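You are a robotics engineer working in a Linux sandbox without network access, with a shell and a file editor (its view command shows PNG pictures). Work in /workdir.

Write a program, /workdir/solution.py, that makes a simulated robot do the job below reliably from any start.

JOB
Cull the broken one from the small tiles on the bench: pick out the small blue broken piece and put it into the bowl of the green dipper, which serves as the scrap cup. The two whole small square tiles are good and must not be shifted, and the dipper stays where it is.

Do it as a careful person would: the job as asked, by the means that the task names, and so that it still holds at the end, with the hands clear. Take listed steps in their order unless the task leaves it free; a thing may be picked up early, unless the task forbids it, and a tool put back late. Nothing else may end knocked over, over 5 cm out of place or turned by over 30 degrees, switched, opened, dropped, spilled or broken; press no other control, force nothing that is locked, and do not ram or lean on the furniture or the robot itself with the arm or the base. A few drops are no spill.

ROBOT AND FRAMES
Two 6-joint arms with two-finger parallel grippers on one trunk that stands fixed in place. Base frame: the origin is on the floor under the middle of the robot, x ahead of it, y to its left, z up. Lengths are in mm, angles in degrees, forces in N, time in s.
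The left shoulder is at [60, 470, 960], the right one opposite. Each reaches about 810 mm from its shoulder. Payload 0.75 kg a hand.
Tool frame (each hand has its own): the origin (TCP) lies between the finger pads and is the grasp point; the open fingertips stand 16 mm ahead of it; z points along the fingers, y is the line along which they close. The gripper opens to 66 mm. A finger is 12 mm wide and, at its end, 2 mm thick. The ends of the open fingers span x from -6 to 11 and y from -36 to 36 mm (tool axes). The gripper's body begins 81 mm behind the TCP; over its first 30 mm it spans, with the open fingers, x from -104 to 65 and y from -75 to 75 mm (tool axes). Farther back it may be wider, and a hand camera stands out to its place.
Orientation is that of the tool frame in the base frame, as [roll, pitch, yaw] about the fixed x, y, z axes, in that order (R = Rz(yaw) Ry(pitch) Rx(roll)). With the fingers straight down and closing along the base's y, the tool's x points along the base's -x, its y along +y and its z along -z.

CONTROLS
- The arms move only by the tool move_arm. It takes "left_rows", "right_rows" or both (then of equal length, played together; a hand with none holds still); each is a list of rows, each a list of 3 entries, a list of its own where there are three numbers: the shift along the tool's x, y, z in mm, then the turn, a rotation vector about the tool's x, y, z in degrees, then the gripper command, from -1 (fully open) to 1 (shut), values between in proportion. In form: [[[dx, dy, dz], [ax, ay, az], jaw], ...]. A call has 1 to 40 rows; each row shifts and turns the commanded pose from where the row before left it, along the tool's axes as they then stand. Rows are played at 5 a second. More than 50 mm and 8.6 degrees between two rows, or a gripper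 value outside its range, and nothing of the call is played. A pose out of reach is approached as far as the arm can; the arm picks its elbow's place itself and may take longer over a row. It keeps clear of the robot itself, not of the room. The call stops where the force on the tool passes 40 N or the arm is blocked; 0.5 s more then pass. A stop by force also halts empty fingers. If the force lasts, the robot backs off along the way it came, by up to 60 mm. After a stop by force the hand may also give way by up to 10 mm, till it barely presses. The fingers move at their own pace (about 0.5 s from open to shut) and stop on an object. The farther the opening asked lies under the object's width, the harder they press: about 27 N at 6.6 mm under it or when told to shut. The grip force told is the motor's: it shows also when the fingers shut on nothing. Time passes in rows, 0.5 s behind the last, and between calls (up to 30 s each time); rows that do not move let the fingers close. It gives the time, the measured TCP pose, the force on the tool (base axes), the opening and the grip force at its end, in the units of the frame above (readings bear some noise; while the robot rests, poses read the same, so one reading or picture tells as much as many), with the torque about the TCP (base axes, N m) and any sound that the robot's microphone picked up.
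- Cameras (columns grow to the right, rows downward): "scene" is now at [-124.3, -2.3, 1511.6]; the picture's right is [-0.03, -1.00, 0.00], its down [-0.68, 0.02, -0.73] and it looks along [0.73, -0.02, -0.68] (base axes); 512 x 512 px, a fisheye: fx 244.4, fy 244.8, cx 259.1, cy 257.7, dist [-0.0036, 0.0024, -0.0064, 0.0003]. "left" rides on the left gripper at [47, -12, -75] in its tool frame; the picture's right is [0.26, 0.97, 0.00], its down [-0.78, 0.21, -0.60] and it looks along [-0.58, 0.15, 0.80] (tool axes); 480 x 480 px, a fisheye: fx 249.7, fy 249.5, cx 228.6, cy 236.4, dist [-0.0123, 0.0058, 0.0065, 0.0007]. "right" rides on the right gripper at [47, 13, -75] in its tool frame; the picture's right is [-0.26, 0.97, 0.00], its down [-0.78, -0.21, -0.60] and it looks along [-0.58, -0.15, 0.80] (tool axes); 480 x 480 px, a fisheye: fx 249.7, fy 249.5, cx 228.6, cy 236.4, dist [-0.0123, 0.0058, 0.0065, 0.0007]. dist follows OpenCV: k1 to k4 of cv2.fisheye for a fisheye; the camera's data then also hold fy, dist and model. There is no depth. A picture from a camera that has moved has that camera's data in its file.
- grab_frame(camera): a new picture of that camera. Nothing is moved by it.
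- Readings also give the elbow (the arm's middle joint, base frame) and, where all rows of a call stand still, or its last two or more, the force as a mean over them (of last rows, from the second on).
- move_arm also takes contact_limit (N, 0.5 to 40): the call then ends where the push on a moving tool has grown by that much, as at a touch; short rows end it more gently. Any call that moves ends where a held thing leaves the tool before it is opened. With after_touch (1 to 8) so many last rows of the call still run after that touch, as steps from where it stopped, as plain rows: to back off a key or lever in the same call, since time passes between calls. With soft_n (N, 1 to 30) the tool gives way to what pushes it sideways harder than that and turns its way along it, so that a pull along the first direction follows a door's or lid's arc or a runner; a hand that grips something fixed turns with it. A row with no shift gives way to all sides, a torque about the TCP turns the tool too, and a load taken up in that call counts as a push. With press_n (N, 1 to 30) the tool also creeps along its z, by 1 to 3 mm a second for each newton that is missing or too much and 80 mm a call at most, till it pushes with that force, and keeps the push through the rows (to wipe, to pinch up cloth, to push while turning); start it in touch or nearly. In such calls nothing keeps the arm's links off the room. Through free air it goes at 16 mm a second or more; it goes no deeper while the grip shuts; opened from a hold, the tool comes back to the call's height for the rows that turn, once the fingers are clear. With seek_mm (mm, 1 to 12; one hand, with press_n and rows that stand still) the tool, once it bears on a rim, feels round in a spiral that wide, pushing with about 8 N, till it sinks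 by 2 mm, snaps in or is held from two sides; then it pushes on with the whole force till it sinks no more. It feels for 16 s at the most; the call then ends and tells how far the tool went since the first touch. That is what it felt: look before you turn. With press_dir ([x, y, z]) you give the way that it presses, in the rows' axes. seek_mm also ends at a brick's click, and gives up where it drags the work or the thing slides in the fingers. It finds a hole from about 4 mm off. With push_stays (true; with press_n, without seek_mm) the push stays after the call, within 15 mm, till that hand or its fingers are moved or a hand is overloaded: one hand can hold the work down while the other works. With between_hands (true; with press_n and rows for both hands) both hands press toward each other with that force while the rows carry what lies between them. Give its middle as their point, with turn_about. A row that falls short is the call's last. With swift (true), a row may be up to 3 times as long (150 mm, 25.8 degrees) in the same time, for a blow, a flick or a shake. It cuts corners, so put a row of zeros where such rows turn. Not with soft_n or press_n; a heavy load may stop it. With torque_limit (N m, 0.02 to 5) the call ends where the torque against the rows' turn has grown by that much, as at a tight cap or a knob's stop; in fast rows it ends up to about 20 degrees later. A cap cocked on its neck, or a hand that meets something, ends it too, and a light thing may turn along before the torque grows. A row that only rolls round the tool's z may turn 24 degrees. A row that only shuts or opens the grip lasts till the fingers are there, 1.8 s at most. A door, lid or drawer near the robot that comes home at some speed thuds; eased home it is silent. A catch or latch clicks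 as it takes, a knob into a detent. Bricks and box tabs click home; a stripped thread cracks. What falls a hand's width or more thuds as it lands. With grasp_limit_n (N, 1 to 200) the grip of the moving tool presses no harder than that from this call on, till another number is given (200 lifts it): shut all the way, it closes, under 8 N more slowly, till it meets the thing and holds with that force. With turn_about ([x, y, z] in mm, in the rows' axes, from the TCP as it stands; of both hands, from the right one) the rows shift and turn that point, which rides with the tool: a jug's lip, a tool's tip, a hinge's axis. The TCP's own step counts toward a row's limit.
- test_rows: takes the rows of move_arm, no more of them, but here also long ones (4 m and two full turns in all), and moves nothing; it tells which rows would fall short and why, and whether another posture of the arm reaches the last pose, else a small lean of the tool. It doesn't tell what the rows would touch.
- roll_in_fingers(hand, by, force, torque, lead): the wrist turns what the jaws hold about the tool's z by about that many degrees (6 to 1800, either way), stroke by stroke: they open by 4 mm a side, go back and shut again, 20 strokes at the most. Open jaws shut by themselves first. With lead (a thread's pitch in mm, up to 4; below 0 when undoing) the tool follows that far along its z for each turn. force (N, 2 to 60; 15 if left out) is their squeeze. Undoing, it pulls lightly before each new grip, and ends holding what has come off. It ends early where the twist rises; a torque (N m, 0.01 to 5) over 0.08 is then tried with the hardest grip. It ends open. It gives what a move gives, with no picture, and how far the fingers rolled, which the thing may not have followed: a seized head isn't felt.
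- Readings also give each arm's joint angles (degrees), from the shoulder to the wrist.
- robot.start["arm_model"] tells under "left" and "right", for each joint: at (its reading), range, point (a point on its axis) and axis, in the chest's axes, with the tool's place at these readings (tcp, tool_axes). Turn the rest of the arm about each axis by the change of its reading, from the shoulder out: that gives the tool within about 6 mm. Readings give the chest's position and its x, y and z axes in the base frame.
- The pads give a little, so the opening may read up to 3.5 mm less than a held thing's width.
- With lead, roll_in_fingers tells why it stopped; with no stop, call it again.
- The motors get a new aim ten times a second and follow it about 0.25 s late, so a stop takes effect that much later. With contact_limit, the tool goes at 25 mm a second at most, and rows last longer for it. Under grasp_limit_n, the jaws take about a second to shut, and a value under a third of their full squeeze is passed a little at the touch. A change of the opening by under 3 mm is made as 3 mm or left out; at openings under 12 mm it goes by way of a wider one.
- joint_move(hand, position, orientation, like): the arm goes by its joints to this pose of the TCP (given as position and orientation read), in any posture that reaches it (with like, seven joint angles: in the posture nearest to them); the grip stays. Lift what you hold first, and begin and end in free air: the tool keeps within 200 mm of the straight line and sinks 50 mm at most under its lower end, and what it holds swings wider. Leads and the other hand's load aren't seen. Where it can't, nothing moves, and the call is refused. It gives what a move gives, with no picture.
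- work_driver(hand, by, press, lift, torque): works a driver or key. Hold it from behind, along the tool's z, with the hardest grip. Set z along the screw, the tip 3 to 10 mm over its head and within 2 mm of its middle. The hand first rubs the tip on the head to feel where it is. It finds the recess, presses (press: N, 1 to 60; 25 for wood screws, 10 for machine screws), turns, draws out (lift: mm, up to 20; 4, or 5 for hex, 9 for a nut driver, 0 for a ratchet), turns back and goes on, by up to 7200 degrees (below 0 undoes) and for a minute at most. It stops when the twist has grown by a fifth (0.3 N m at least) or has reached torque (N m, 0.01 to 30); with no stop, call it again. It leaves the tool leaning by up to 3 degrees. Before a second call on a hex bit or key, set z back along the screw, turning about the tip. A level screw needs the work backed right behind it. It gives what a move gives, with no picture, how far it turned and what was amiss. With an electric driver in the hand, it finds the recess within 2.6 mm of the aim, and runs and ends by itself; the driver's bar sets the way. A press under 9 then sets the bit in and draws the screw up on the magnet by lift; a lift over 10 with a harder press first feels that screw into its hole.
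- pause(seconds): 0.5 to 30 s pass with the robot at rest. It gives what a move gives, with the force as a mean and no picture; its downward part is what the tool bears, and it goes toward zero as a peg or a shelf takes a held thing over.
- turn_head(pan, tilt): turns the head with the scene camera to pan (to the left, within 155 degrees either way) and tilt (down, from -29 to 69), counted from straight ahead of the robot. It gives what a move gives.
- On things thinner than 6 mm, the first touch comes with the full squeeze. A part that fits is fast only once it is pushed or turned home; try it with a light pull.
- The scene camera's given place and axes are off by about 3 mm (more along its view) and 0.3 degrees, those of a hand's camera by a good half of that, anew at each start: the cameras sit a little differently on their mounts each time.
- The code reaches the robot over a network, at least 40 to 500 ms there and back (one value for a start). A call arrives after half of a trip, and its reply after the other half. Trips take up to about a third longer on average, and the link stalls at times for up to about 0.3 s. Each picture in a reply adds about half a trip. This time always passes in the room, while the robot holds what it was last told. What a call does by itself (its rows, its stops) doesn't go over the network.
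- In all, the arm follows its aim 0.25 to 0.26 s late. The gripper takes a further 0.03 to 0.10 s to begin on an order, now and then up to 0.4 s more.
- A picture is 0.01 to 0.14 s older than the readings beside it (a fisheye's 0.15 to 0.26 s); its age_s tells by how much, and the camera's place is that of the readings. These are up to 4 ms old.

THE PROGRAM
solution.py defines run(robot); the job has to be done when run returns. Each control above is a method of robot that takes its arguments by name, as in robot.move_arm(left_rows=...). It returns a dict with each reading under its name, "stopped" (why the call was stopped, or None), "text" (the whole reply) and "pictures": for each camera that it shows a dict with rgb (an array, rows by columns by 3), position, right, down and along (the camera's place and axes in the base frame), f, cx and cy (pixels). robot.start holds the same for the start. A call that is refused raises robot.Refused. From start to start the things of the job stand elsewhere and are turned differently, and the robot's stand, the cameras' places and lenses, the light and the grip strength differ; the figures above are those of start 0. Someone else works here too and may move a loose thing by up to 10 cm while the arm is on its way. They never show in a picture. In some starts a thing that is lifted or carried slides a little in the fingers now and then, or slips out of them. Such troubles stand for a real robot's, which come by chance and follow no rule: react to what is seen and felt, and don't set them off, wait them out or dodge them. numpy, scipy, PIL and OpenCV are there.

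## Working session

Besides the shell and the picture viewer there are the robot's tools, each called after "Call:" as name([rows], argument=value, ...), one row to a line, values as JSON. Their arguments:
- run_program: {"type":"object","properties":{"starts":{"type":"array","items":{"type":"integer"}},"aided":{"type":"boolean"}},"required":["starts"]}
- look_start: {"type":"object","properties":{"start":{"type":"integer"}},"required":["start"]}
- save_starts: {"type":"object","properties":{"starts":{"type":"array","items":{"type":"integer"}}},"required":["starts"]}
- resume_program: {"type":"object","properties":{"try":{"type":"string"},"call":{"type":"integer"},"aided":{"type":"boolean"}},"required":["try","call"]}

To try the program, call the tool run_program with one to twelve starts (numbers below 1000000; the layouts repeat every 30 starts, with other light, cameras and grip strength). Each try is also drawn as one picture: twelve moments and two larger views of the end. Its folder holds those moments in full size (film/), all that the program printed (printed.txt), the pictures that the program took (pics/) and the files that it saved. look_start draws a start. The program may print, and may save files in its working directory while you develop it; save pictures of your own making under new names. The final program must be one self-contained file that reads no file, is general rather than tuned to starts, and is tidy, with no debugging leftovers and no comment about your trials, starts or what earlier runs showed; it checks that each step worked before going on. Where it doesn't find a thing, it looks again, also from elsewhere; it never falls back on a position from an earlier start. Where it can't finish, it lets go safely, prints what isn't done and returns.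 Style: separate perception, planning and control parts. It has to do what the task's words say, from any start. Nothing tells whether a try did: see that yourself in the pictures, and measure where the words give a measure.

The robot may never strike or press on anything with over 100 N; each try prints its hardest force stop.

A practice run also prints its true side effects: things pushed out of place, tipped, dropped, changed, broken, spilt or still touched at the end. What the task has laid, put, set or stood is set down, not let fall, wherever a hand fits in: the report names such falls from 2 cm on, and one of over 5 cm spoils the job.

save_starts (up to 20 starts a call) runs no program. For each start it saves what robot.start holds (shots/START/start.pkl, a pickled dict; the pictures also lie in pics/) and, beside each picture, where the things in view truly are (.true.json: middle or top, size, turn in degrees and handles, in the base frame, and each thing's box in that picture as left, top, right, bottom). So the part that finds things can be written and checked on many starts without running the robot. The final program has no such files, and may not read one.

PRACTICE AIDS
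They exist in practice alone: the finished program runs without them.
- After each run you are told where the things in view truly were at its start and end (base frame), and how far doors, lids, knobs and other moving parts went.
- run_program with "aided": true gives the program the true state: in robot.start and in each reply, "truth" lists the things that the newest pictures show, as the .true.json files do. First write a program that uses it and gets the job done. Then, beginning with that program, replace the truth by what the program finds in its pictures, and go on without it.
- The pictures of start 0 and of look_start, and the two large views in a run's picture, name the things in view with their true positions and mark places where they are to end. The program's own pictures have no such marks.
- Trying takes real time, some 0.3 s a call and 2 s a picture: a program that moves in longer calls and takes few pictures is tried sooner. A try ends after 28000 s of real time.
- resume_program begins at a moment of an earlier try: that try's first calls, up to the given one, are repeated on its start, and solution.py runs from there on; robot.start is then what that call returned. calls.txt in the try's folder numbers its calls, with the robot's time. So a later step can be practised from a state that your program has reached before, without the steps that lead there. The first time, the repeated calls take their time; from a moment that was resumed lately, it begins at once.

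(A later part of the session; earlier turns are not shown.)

View /workdir/v.png

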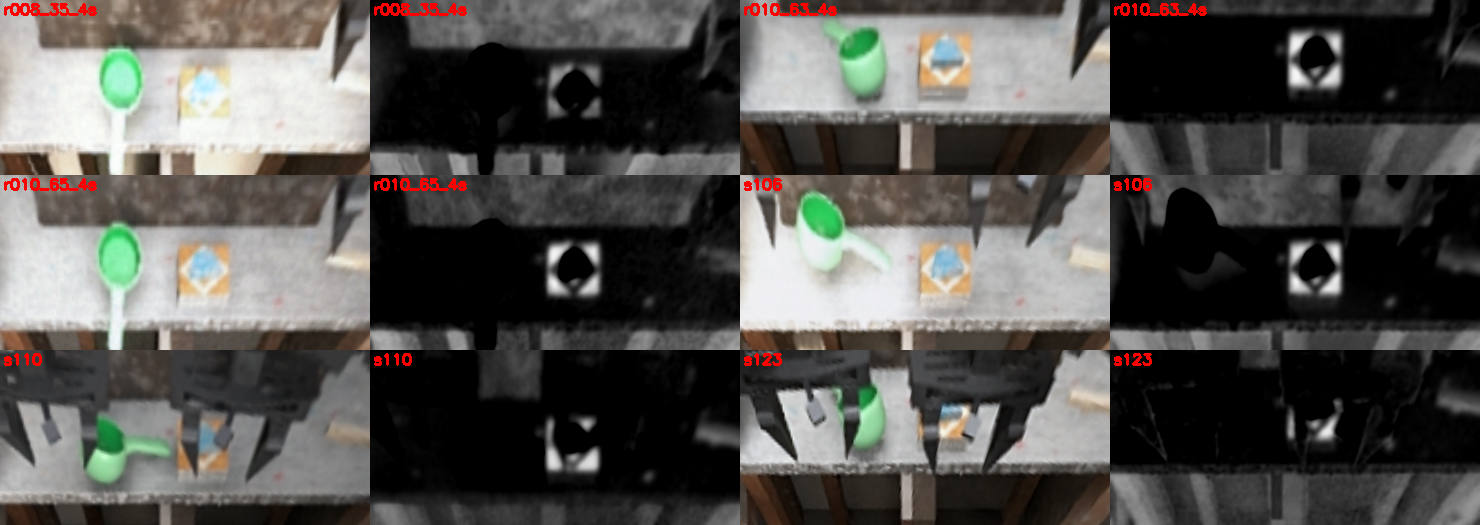

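```bash
cd /workdir/dev; wc -l *.py; cat p0_head.py; cat p1_perc.py
```

```text
  1430 S.py
    17 base.py
    34 cam.py
    43 feas.py
    13 grid.py
    21 heads.py
   445 old_p1.py
   380 old_p2.py
   332 old_p3.py
   115 p0_head.py
   469 p1_perc.py
   448 p2_plan.py
   398 p3_ctrl.py
    16 replay.py
    77 shim.py
    11 t1.py
    11 t10.py
    23 t11.py
    12 t12.py
    12 t13.py
    31 t14.py
    13 t15.py
    23 t16.py
    27 t17.py
    11 t18.py
    32 t19.py
    30 t2.py
    18 t20.py
    17 t21.py
    15 t22.py
    11 t23.py
     8 t24.py
     8 t25.py
    11 t26.py
    35 t3.py
    16 t4.py
    17 t5.py
    12 t6.py
     6 t7.py
    21 t8.py
    12 t9.py
    19 viz.py
  4700 total
"""Cull the blue broken tile piece into the bowl of the green dipper.

The bowl's mouth is hardly wider than the piece, so a hand that holds the piece by
its edges cannot reach in. One hand therefore lifts it by its edges, the other takes
it over by its faces and lowers it end first to the bottom of the bowl.

Lengths are in mm. A pose is a 4 x 4 matrix, in the base frame unless named otherwise.
"""
import itertools
from dataclasses import dataclass, replace

import cv2
import numpy as np
from scipy.optimize import least_squares, minimize
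from scipy.spatial.transform import Rotation

# ----------------------------------------------------------------------------------
# Shapes and geometry
# ----------------------------------------------------------------------------------

AHEAD, LEFT, UP = np.eye(3)
BENCH_Z = 850.0
TILES_Z = BENCH_Z + 32  # the top of the two stacked tiles
TILE_WIDTH = 100.0

# The piece is a prism. Its frame: the origin is the centre of mass, x runs along the
# long side to the sharp corner, y across to the blunt corner, z through the faces.
PIECE_OUTLINE = np.array([(-30.6, -17.6), (34.7, -17.6), (12.0, 26.0), (-23.0, 15.8)])
PIECE_THICKNESS = 18.0
PIECE_CORNERS = np.array([(x, y, side * PIECE_THICKNESS / 2)
                          for side in (-1, 1) for x, y in PIECE_OUTLINE])
PIECE_SIDES = np.roll(PIECE_OUTLINE, -1, 0) - PIECE_OUTLINE
PIECE_NORMALS = np.array([(0, 0, -1), (0, 0, 1)]
                         + [np.array([dy, -dx, 0]) / np.hypot(dx, dy) for dx, dy in PIECE_SIDES])
PIECE_FACE_DISTANCES = (PIECE_CORNERS @ PIECE_NORMALS.T).max(0)
# Each edge: its two corners and its two faces.
PIECE_EDGES = np.array([edge for i in range(4) for edge in (
    (i, (i + 1) % 4, 0, 2 + i), (4 + i, 4 + (i + 1) % 4, 1, 2 + i), (i, 4 + i, 2 + i, 2 + (i - 1) % 4))])

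# The bowl's frame: the origin is the middle of the mouth, z points out of it.
MOUTH_RADIUS = 38.0
CIRCLE = np.array([(np.cos(a), np.sin(a), 0) for a in np.arange(72) * np.pi / 36])
RIM = MOUTH_RADIUS * CIRCLE
BOWL_RADIUS = 46.0
BOWL_INSIDE = np.array([(38, 0), (42, -14), (44, -30), (43, -44), (38, -55), (32, -60),
                        (24, -63), (0, -63)], float)
BELLY_DEPTH = 32.0
MOUTH_Z = BENCH_Z + 70

FULL_OPENING = 66.0
FINGER_TIP = 16.0
PAD_X = 3.0
CAMERA = np.array([47.0, 0.0, -75.0])


def finger_section(back):
    """A finger's half width and thickness, this far behind its tip."""
    return 6 + 0.22 * back, np.minimum(2 + 0.38 * back, 22)


def unit(v):
    v = np.asarray(v, float)
    return v / (np.linalg.norm(v, axis=-1, keepdims=True) + 1e-12)


def make_pose(rotation=np.eye(3), position=(0, 0, 0)):
    pose = np.eye(4)
    pose[:3, :3], pose[:3, 3] = rotation, position
    return pose


def axes_from(z, x):
    """The rotation with this z axis whose x axis is as near to x as can be."""
    z = unit(z)
    y = unit(np.cross(z, x))
    return np.column_stack([np.cross(y, z), y, z])


def turn(vector):
    return Rotation.from_rotvec(vector).as_matrix()


def turn_between(a, b):
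    """The rotation vector, in base axes, that takes pose a's axes to pose b's."""
    return Rotation.from_matrix(b[:3, :3] @ a[:3, :3].T).as_rotvec()


def turn_onto(a, b):
    """The smallest rotation vector that takes direction a to direction b."""
    return unit(np.cross(a, b)) * angle_between(a, b)


def nudged(pose, shift=(0, 0, 0), rotation=(0, 0, 0)):
    """The pose shifted, and turned about its own origin, along the base axes."""
    return make_pose(turn(rotation) @ pose[:3, :3], pose[:3, 3] + shift)


def transform(pose, points):
    return np.asarray(points, float) @ pose[:3, :3].T + pose[:3, 3]


def angle_between(a, b):
    return np.arccos(np.clip(unit(a) @ unit(b), -1, 1))


def distance(a, b):
    return np.linalg.norm(a[:3, 3] - b[:3, 3])


def levelled(piece):
    """The pose of a resting piece, without the slight tilt that comes of the camera's error."""
    down = piece[:3, :3] @ PIECE_NORMALS[(PIECE_NORMALS @ piece[2, :3]).argmin()]
    return nudged(piece, rotation=turn_onto(down, -UP)) if angle_between(down, -UP) < 0.22 else piece


# ----------------------------------------------------------------------------------
# Perception
# ----------------------------------------------------------------------------------

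MAP_STEP = 2.0


def bench_grid(z):
    """Points at one height all over the part of the bench that is worked on."""
    x, y = np.meshgrid(np.arange(340, 690, MAP_STEP), np.arange(-460, 280, MAP_STEP), indexing="ij")
    return np.stack([x, y, np.full_like(x, z)], -1)


class View:
    """One fisheye picture, colour balanced, with the pose of its camera."""

    def __init__(self, picture, opening=FULL_OPENING, held=None):
        # Of a hand's camera: the tool's pose, its opening, and the piece's pose in it.
        self.tool, self.opening, self.held = None, opening, held
        self.pose = make_pose(axes_from(picture["along"], picture["right"]), picture["position"])
        self.origin = self.pose[:3, 3]
        self.focal = np.array([picture["f"], picture.get("fy", picture["f"])])
        self.centre = np.array([picture["cx"], picture["cy"]])
        self.lens = np.r_[np.asarray(picture.get("dist", np.zeros(4)))[::-1], 1.0]
        self.rgb = np.asarray(picture["rgb"], np.float32)
        self.rgb = self._balanced(self.rgb)

    def _balanced(self, rgb):
        """Take out the colour cast: the commonest tint of the grey bench, or else of the whole picture."""
        smooth = cv2.blur(rgb, (3, 3))
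        bench = bench_grid(BENCH_Z)[::4, ::4].reshape(-1, 3)
        columns, rows = self.project(bench[~self.hides(bench)]).astype(int).T
        for pixels in (smooth[rows, columns], smooth[::5, ::5].reshape(-1, 3)):
            high, low = pixels.max(1), pixels.min(1)
            grey = pixels[(high - low < 0.3 * high) & (high > 95) & (high < 245)]
            if len(grey) > 200:
                break
        else:
            return rgb
        tints = grey / grey.mean(1, keepdims=True)
        apart = np.linalg.norm(tints[::len(tints) // 200 + 1, None] - tints, axis=2)
        commonest = (np.exp(-(apart / 0.015) ** 2) @ grey.mean(1) ** 4).argmax()
        cast = np.median(tints[apart[commonest] < 0.02], axis=0)
        clipped = np.clip((rgb.min(2, keepdims=True) - 215) / 35, 0, 1)
        return (rgb / cast * (1 - clipped) + rgb * clipped).astype(np.float32)

    def project(self, points):
        q = (np.asarray(points, float) - self.origin) @ self.pose[:3, :3]
        radius = np.hypot(q[..., 0], q[..., 1]) + 1e-9
        theta = np.arctan2(radius, q[..., 2])
        bent = theta * np.polyval(self.lens, theta ** 2)
        return q[..., :2] * (bent / radius)[..., None] * self.focal + self.centre

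    def ray(self, pixels):
        m = (np.asarray(pixels, float) - self.centre) / self.focal
        bent = np.linalg.norm(m, axis=-1, keepdims=True) + 1e-9
        theta = bent
        for _ in range(6):
            theta = bent / np.polyval(self.lens, theta ** 2)
        return np.concatenate([m * np.sin(theta) / bent, np.cos(theta)], -1) @ self.pose[:3, :3].T

    def from_above(self, z):
        """The bench's grid at this height, and the colour seen at each of its points."""
        grid = bench_grid(z)
        pixels = self.project(grid).astype(np.float32)
        return grid, cv2.remap(self.rgb, pixels[..., 0], pixels[..., 1], cv2.INTER_LINEAR)

    def hides(self, points):
        """Which points lie outside the picture or behind the fingers of the camera's hand."""
        pixels = self.project(points)
        size = np.array(self.rgb.shape[1::-1])
        hidden = ((pixels < 3) | (pixels > size - 4)).any(1)
        hidden |= np.linalg.norm(pixels - self.centre, axis=1) > 1.08 * self.focal[0]
        if self.tool is not None:
            sight = np.linspace(self.origin, points, 40)[10:-1]
            x, y, z = np.moveaxis(transform(np.linalg.inv(self.tool), sight), -1, 0)
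            half_width, thickness = finger_section(FINGER_TIP - z)
            out = np.abs(y) - self.opening / 2
            hidden |= ((z < FINGER_TIP + 2) & (np.abs(x - PAD_X) < half_width + 3)
                       & (out > -1) & (out < thickness + 3)).any(0)
        return hidden


class CloseUp:
    """A distortion-free crop of a view around a point, at a fixed scale there."""

    SCALE = 2.0  # pixels per mm

    def __init__(self, view, target, reach):
        self.origin = view.origin
        self.axes = axes_from(target - view.origin, view.pose[:3, 0])
        self.focal = self.SCALE * np.linalg.norm(target - view.origin)
        self.middle = int(reach * self.SCALE)
        steps = np.arange(2 * self.middle + 1)
        source = view.project(self.origin + self.ray(np.stack(np.meshgrid(steps, steps), -1)))
        source = source.astype(np.float32)
        rgb = cv2.remap(view.rgb, source[..., 0], source[..., 1], cv2.INTER_LINEAR)
        self.rgb = cv2.GaussianBlur(rgb, (0, 0), 0.8)

    def project(self, points):
        q = (points - self.origin) @ self.axes
        return q[..., :2] / np.maximum(q[..., 2:], 1.0) * self.focal + self.middle

    def ray(self, pixels):
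        m = (np.asarray(pixels, float) - self.middle) / self.focal
        return unit(np.concatenate([m, np.ones_like(m[..., :1])], -1)) @ self.axes.T

    def point(self, pixels):
        """The points seen at these pixels, taken to be as far off as the target."""
        return self.origin + self.ray(pixels) * self.focal / self.SCALE

    def sample(self, pixels):
        pixels = pixels.astype(np.float32)
        return cv2.remap(self.rgb, pixels[..., 0], pixels[..., 1], cv2.INTER_LINEAR)


def blueness(rgb):
    red, green, blue = np.moveaxis(rgb, -1, 0)
    return (blue - red - 2 * np.maximum(green - blue, 0)) / (blue + 60)


def greenness(rgb):
    red, green, blue = np.moveaxis(rgb, -1, 0)
    return (green - np.maximum(red, blue)) / (green + 25)


def orangeness(rgb):
    red, green, blue = np.moveaxis(rgb, -1, 0)
    return (np.minimum(red, 1.3 * green) - blue - 2 * np.maximum(green - red, 0)) / (red + 60)


def blurred(image, mm):
    return cv2.GaussianBlur(image, (0, 0), mm / MAP_STEP)


def blobs(mask, gap):
    """The pixels (column, row) of each patch of the mask; gaps this wide are bridged."""
    joined = cv2.dilate(mask.astype(np.uint8), np.ones((gap, gap), np.uint8))
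    count, labels = cv2.connectedComponents(joined)
    found = [np.argwhere(mask & (labels == i))[:, ::-1] for i in range(1, count)]
    return sorted(found, key=len, reverse=True)


def spot_tiles(view):
    """The middle of the stacked tiles' top: an orange square of their size."""
    grid, rgb = view.from_above(TILES_Z)
    orange = blurred(orangeness(rgb), 2)
    squares = []
    for level in (0.16, 0.22, 0.28):
        for cells in blobs(orange > level, 15):
            points = grid[cells[:, 1], cells[:, 0], :2].astype(np.float32)
            middle, sides, _ = cv2.minAreaRect(points)
            misfit = np.abs(np.array(sides) - TILE_WIDTH).max()
            if misfit < 15 and cv2.contourArea(cv2.convexHull(points)) > 0.8 * np.prod(sides):
                squares.append((misfit, np.r_[middle, TILES_Z]))
    log('      tiles', [round(q[0]) for q in squares])  # DEV
    return min(squares, key=lambda square: square[0])[1] if squares else None


def spot_piece(view):
    """Roughly where the piece lies: the spot of its size that is bluest against its surroundings."""
    grid, rgb = view.from_above(TILES_Z)
    blue = np.maximum(blueness(rgb), 0)
    contrast = blurred(blue, 8) - 1.5 * blurred(blue, 40)
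    log('      blue contrast %.3f' % contrast.max())  # DEV
    return grid[np.unravel_index(contrast.argmax(), contrast.shape)] if contrast.max() > 0.06 else None


def spot_bowl(view):
    """Roughly where the bowl's mouth is: the middle of the deepest green."""
    grid, rgb = view.from_above(MOUTH_Z)
    green = blurred(greenness(rgb), 5)
    log('      green %.3f' % green.max())  # DEV
    cells = blobs(green > max(0.65 * green.max(), 0.15), 5)
    if not cells or len(cells[0]) * MAP_STEP ** 2 < 600:
        return None
    return grid[cells[0][:, 1], cells[0][:, 0]].mean(0)


def resting_poses(place):
    """The ways the piece can rest around a place: on either face or on a side."""
    return [make_pose(turn(UP * yaw) @ axes_from(-down, AHEAD + LEFT).T, place)
            for down in PIECE_NORMALS for yaw in np.arange(8) * np.pi / 4]


@dataclass
class Doubt:
    """How far a guessed pose may be off: shifts and turns along these axes."""
    shift: tuple
    degrees: tuple
    axes: np.ndarray

    def apply(self, pose, x):
        return nudged(pose, self.axes @ (x[:3] * self.shift),
                      self.axes @ np.radians(x[3:] * self.degrees))


@dataclass
class Sighting:
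    pose: np.ndarray
    quality: float


class PieceFitter:
    """Fits the piece's prism to a close-up: first to its blue, then to its edges."""

    DIRECTIONS = np.array([(np.cos(a), np.sin(a)) for a in np.arange(32) * np.pi / 16])
    STEP = 0.5  # pixels between samples across an edge

    def __init__(self, view, place):
        self.view = view
        self.crop = CloseUp(view, place, 75)
        self.threshold = 0.08
        self.blue = self._blue_patch()
        if self.blue is not None:
            vivid = np.percentile(blueness(self.crop.rgb[self.blue[:, 1], self.blue[:, 0]]), 90)
            self.threshold = max(0.08, 0.35 * vivid)
            self.blue = self._blue_patch()
        if self.blue is not None:
            self.extent = np.percentile(self.blue @ self.DIRECTIONS.T, 99.5, axis=0)

    def _blue_patch(self):
        patches = [p for p in blobs(blueness(self.crop.rgb) > self.threshold, 9) if len(p) > 100]
        return max(patches, key=self._prominence, default=None)

    def _prominence(self, pixels):
        off = np.linalg.norm(pixels.mean(0) - self.crop.middle) / CloseUp.SCALE
        return len(pixels) / (1 + (off / 35) ** 2)

    def fit(self, guesses, doubt):
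        """The best fit that starts from one of the guessed poses, or None."""
        if self.blue is None:
            return None
        rough = sorted((self._fit_blue(guess, doubt) for guess in guesses), key=lambda fit: fit[0])
        starts = [(guess, x) for _, guess, x in rough[:8]]
        if len(guesses) == 1:
            starts.append((guesses[0], np.zeros(6)))
        _, quality, guess, x = max((self._fit_edges(guess, doubt, x) for guess, x in starts),
                                   key=lambda fit: fit[0])
        # A thin side face is easily taken for a wider one: try the neighbouring fits too.
        steps = np.vstack([np.zeros(6), 1.2 * np.eye(6)[3:], -1.2 * np.eye(6)[3:]])
        _, quality, guess, x = max((self._fit_edges(guess, doubt, x + step) for step in steps),
                                   key=lambda fit: fit[0])
        return Sighting(doubt.apply(guess, x), quality)

    def _spare(self, pose):
        """By how many pixels the prism reaches beyond the blue, in each direction."""
        corners = self.crop.project(transform(pose, PIECE_CORNERS))
        return (corners @ self.DIRECTIONS.T).max(0) - self.extent

    def _fit_blue(self, guess, doubt):
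        def residuals(x):
            spare = self._spare(doubt.apply(guess, x))
            return np.r_[np.where(spare < 0, spare / 2, 0.6 * np.log1p(np.abs(spare) / 4)), x]

        result = least_squares(residuals, np.zeros(6), method="lm", max_nfev=70)
        return result.cost, guess, result.x

    def _visible_edges(self, pose):
        """Points on the edges in sight, their directions, and how much each one counts."""
        eye = transform(np.linalg.inv(pose), self.crop.origin)
        facing = (PIECE_NORMALS @ eye - PIECE_FACE_DISTANCES) / np.linalg.norm(eye)
        corners = self.crop.project(transform(pose, PIECE_CORNERS))
        samples = []
        for a, b, *faces in PIECE_EDGES:
            low, high = np.sort(facing[faces])
            # The far edge of a face that is seen at a graze cannot be told from the near one.
            if high < 0.1:
                continue
            count = int(np.linalg.norm(corners[a] - corners[b]) / 6)
            side = PIECE_CORNERS[b] - PIECE_CORNERS[a]
            samples += [(*(PIECE_CORNERS[a] + side * (i + 0.5) / count), *unit(side), low < 0.1)
                        for i in range(count)]
        samples = np.reshape(samples, (-1, 7))
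        shown = ~self.view.hides(transform(pose, samples[:, :3]))
        return samples[shown, :3], samples[shown, 3:6], samples[shown, 6] > 0

    def _edge_strength(self, pose, points, along, outline, reach):
        """How well each offset across the edges looks like an edge of the piece."""
        pixels = self.crop.project(transform(pose, points))
        tangent = unit(self.crop.project(transform(pose, points + along)) - pixels)
        normal = tangent[:, ::-1] * (1, -1)
        normal *= np.sign(((pixels - self.crop.project(pose[:3, 3])) * normal).sum(1, keepdims=True))
        offsets = np.arange(-reach - 5, reach + 5.1, self.STEP)
        line = pixels[:, None] + normal[:, None] * offsets[:, None]
        colour = np.mean([self.crop.sample(line + tangent[:, None] * s) for s in (-4, -2, 0, 2, 4)], 0)
        tone = np.log(colour + 30)
        change = tone[:, 13:-7] - tone[:, 7:-13] - 0.22 * (tone[:, 20:] - tone[:, :-20])
        shade = change.mean(2, keepdims=True)
        strength = np.sqrt(shade[..., 0] ** 2 + 2 * ((change - shade) ** 2).sum(2))
        peak = strength >= cv2.dilate(strength, np.ones((1, 9), np.uint8))
        # The piece is blue or grey, never warm or green, and nothing beside it is blue.
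        blue = blueness(colour)
        own = np.clip(1 + (blue + 0.08) / 0.15, 0.05, 1)
        foreign = np.clip(1 - (blue - self.threshold) / 0.1, 0.2, 1)
        likely = np.minimum(own[:, :-20], own[:, 3:-17]) * np.where(outline[:, None], foreign[:, 20:], own[:, 20:])
        return pixels, normal, offsets[10:-10], peak * likely * strength / (strength + 0.04)

    def _fit_edges(self, guess, doubt, x):
        """Score, share of the outline matched, guess and parameters of the nearest fit."""
        for reach in (10, 7, 5, 3, 3):
            pose = doubt.apply(guess, x)
            points, along, outline = self._visible_edges(pose)
            if len(points) < 8:
                return -np.inf, 0.0, guess, x
            pixels, normal, offsets, strength = self._edge_strength(pose, points, along, outline, reach)
            best = (strength * np.exp(-(offsets / reach) ** 2)).argmax(1)
            weight = strength[np.arange(len(best)), best]
            edge = pixels + normal * offsets[best, None]

            def misses(x):
                seen = self.crop.project(transform(doubt.apply(guess, x), points))
                return ((seen - edge) * normal).sum(1)

            def residuals(x):
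                miss = misses(x)
                robust = np.sign(miss) * np.sqrt(np.log1p((miss * 3 / reach) ** 2))
                overflow = np.minimum(self._spare(doubt.apply(guess, x)) + 3, 0)
                return np.r_[1.5 * weight * robust, overflow / 2, x]

            x = least_squares(residuals, x, method="lm", max_nfev=28).x
        match = weight * np.exp(-(misses(x) / 1.5) ** 2)
        overflow = np.maximum(-self._spare(doubt.apply(guess, x)) - 3, 0).mean()
        score = (match - np.where(outline, 0.3, 0.2)).sum() - 10 * overflow - 0.5 * x @ x
        quality = (match[outline] > 0.3).sum() / max(outline.sum(), 15) - 0.2 * overflow
        return score, quality, guess, x


def likelier(usual, unusual):
    """The usual sighting, unless it is poor and the one that the function gives is clearly better."""
    if usual is None or usual.quality > 0.72:
        return usual
    other = unusual()
    return other if other.quality > usual.quality + 0.12 else usual


def find_resting_piece(view, place):
    """The pose of the piece that rests near a place, any way up; it may lean on something."""
    fitter = PieceFitter(view, place)
    if fitter.blue is None:
        return None
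    ray = fitter.crop.ray(fitter.blue.mean(0))
    guesses = resting_poses(view.origin + ray * np.linalg.norm(place - view.origin))
    return likelier(fitter.fit(guesses, Doubt((15, 15, 15), (3, 3, 20), np.eye(3))),
                    lambda: fitter.fit(guesses, Doubt((15, 15, 15), (18, 18, 20), np.eye(3))))


def track_piece(view, guess, shift, degrees):
    """The pose of the piece, known to within about so many mm and degrees."""
    doubt = Doubt(np.ones(3) * shift, np.ones(3) * degrees, guess[:3, :3])
    return PieceFitter(view, guess[:3, 3]).fit([guess], doubt)


def track_resting_piece(view, piece):
    """The pose of the piece that rests about so."""
    doubt = Doubt((6, 6, 6), (2.5, 2.5, 4), np.eye(3))
    return PieceFitter(view, piece[:3, 3]).fit([levelled(piece)], doubt)


def track_held_piece(view):
    """The pose of the piece in the camera's own hand, where it can only slide between the pads."""
    guess, axes = view.tool @ view.held, view.tool[:3, :3]
    swung = [nudged(guess, rotation=axes[:, 1] * angle) for angle in np.radians(np.arange(-60, 61, 15))]
    fitter = PieceFitter(view, guess[:3, 3])
    return likelier(fitter.fit([guess], Doubt((4, 1.5, 4), (1, 5, 1), axes)),
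                    lambda: fitter.fit(swung, Doubt((10, 1.5, 10), (2, 10, 2), axes)))


class Rim:
    """The bowl's rim in one view: where the green of the inside ends at the pale lip."""

    def __init__(self, view, place):
        self.view = view
        self.crop = CloseUp(view, place, 95)
        found = np.vstack([self._border(level) for level in (0.2, 0.36, 0.5)])
        found = found[np.unique(found[:, :2] // 2.5, axis=0, return_index=True)[1]]
        # The bowl's outside is never as deep a green as most of its inside.
        self.pixels, self.weights = found[:, :2], np.clip((found[:, 2] - 0.15) / 0.25, 0.2, 1)

    def _border(self, level):
        """Column, row and inner greenness of each clear step on the border of this much green."""
        green = greenness(self.crop.rgb)
        mask = np.zeros(green.shape, np.uint8)
        for patch in blobs(green > level, 3):
            mask[patch[:, 1], patch[:, 0]] = len(patch) > 300
        contours = cv2.findContours(mask, cv2.RETR_EXTERNAL, cv2.CHAIN_APPROX_NONE)[0]
        if not contours:
            return np.zeros((0, 3))
        pixels = np.vstack(contours)[:, 0]
        slope_y, slope_x = np.gradient(cv2.GaussianBlur(mask.astype(np.float32), (0, 0), 3))
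        normal = -unit(np.stack([slope_x, slope_y], -1)[pixels[:, 1], pixels[:, 0]])
        offsets = np.arange(-6, 6.1, 0.5)
        colour = self.crop.sample(pixels[:, None] + normal[:, None] * offsets[:, None])
        green = greenness(colour)
        each, at = np.arange(len(pixels)), (green[:, :-8] - green[:, 8:]).argmax(1)
        inner, outer = colour[each, at], colour[each, at + 8]
        edge = pixels + normal * offsets[at + 4, None]
        clear = (greenness(inner) - greenness(outer) > 0.04 + 0.15 * greenness(inner))
        clear &= (outer[:, 0] > inner[:, 0] + 8) & (blueness(outer) < 0.08) & ~self._covered(edge + 3 * normal)
        return np.column_stack([edge, greenness(inner)])[clear]

    def _covered(self, pixels):
        covered = self.view.hides(self.crop.point(pixels))
        if self.view.held is not None:
            covered |= self._beyond(pixels, transform(self.view.tool @ self.view.held, PIECE_CORNERS)) < 4
        return covered

    def _beyond(self, pixels, points):
        """How far each pixel lies outside the convex picture of these points."""
        extent = (self.crop.project(points) @ CIRCLE.T[:2]).max(0)
        return (pixels @ CIRCLE.T[:2] - extent).max(1)

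    def misses(self, bowl):
        return self._beyond(self.pixels, transform(bowl, RIM))

    def middle(self):
        return self.crop.point(np.average(self.pixels, 0, self.weights ** 3))

    def share_matched(self, bowl):
        matched = self.pixels[np.abs(self.misses(bowl)) < 2] - self.crop.project(bowl[:3, 3])
        return len(np.unique(np.arctan2(matched[:, 1], matched[:, 0]) // (np.pi / 12))) / 24


def find_bowl(views, guess, shift, degrees):
    """The bowl's pose, known to within about so many mm and degrees.

    One view leaves two mirrored tilts open; several views share the tilt and settle it.
    """
    rims = [Rim(view, guess[:3, 3]) for view in views]
    if min(len(rim.pixels) for rim in rims) < 25:
        return None
    doubt = Doubt(np.ones(3) * shift, (degrees, degrees, 0), guess[:3, :3])

    def poses(x):
        return [doubt.apply(guess, np.r_[place, x[:2], 0]) for place in x[2:].reshape(-1, 3)]

    def residuals(x, tolerance):
        parts = [x]
        for rim, pose in zip(rims, poses(x)):
            miss = rim.misses(pose)
            parts.append(0.35 * rim.weights * np.sign(miss) * np.sqrt(np.log1p((miss / tolerance) ** 2)))
        return np.concatenate(parts)

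    def settle(x):
        for tolerance in (8, 3, 1.5):
            result = least_squares(residuals, x, args=(tolerance,), method="lm", max_nfev=25 * len(x))
            x = result.x
        return result

    seen = np.concatenate([(rim.middle() - guess[:3, 3]) @ doubt.axes / shift for rim in rims])
    tilts = [(0, 0)] if len(views) == 1 else CIRCLE[::18, :2]
    starts = [np.zeros(2 + len(seen))] + [np.r_[tilt, seen] for tilt in tilts]
    found = poses(min(map(settle, starts), key=lambda result: result.cost).x)
    place = np.mean([pose[:3, 3] for pose in found], axis=0)
    return Sighting(make_pose(found[0][:3, :3], place), min(map(Rim.share_matched, rims, found)))


def lies_in_bowl(piece, bowl):
    return np.linalg.norm((piece[:3, 3] - transform(bowl, -BELLY_DEPTH * UP))[:2]) < MOUTH_RADIUS


def piece_in_bowl(view, bowl):
    """Whether a good part of the piece's blue is seen through the bowl's mouth."""
    crop = CloseUp(view, bowl[:3, 3], 60)
    mouth = np.zeros(crop.rgb.shape[:2], np.uint8)
    cv2.fillConvexPoly(mouth, crop.project(transform(bowl, RIM)).astype(np.int32), 1)
    log('      blue', (blueness(crop.rgb)[mouth > 0] > 0.06).sum() / CloseUp.SCALE ** 2)  # DEV
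    return (blueness(crop.rgb)[mouth > 0] > 0.06).sum() > 150 * CloseUp.SCALE ** 2
```

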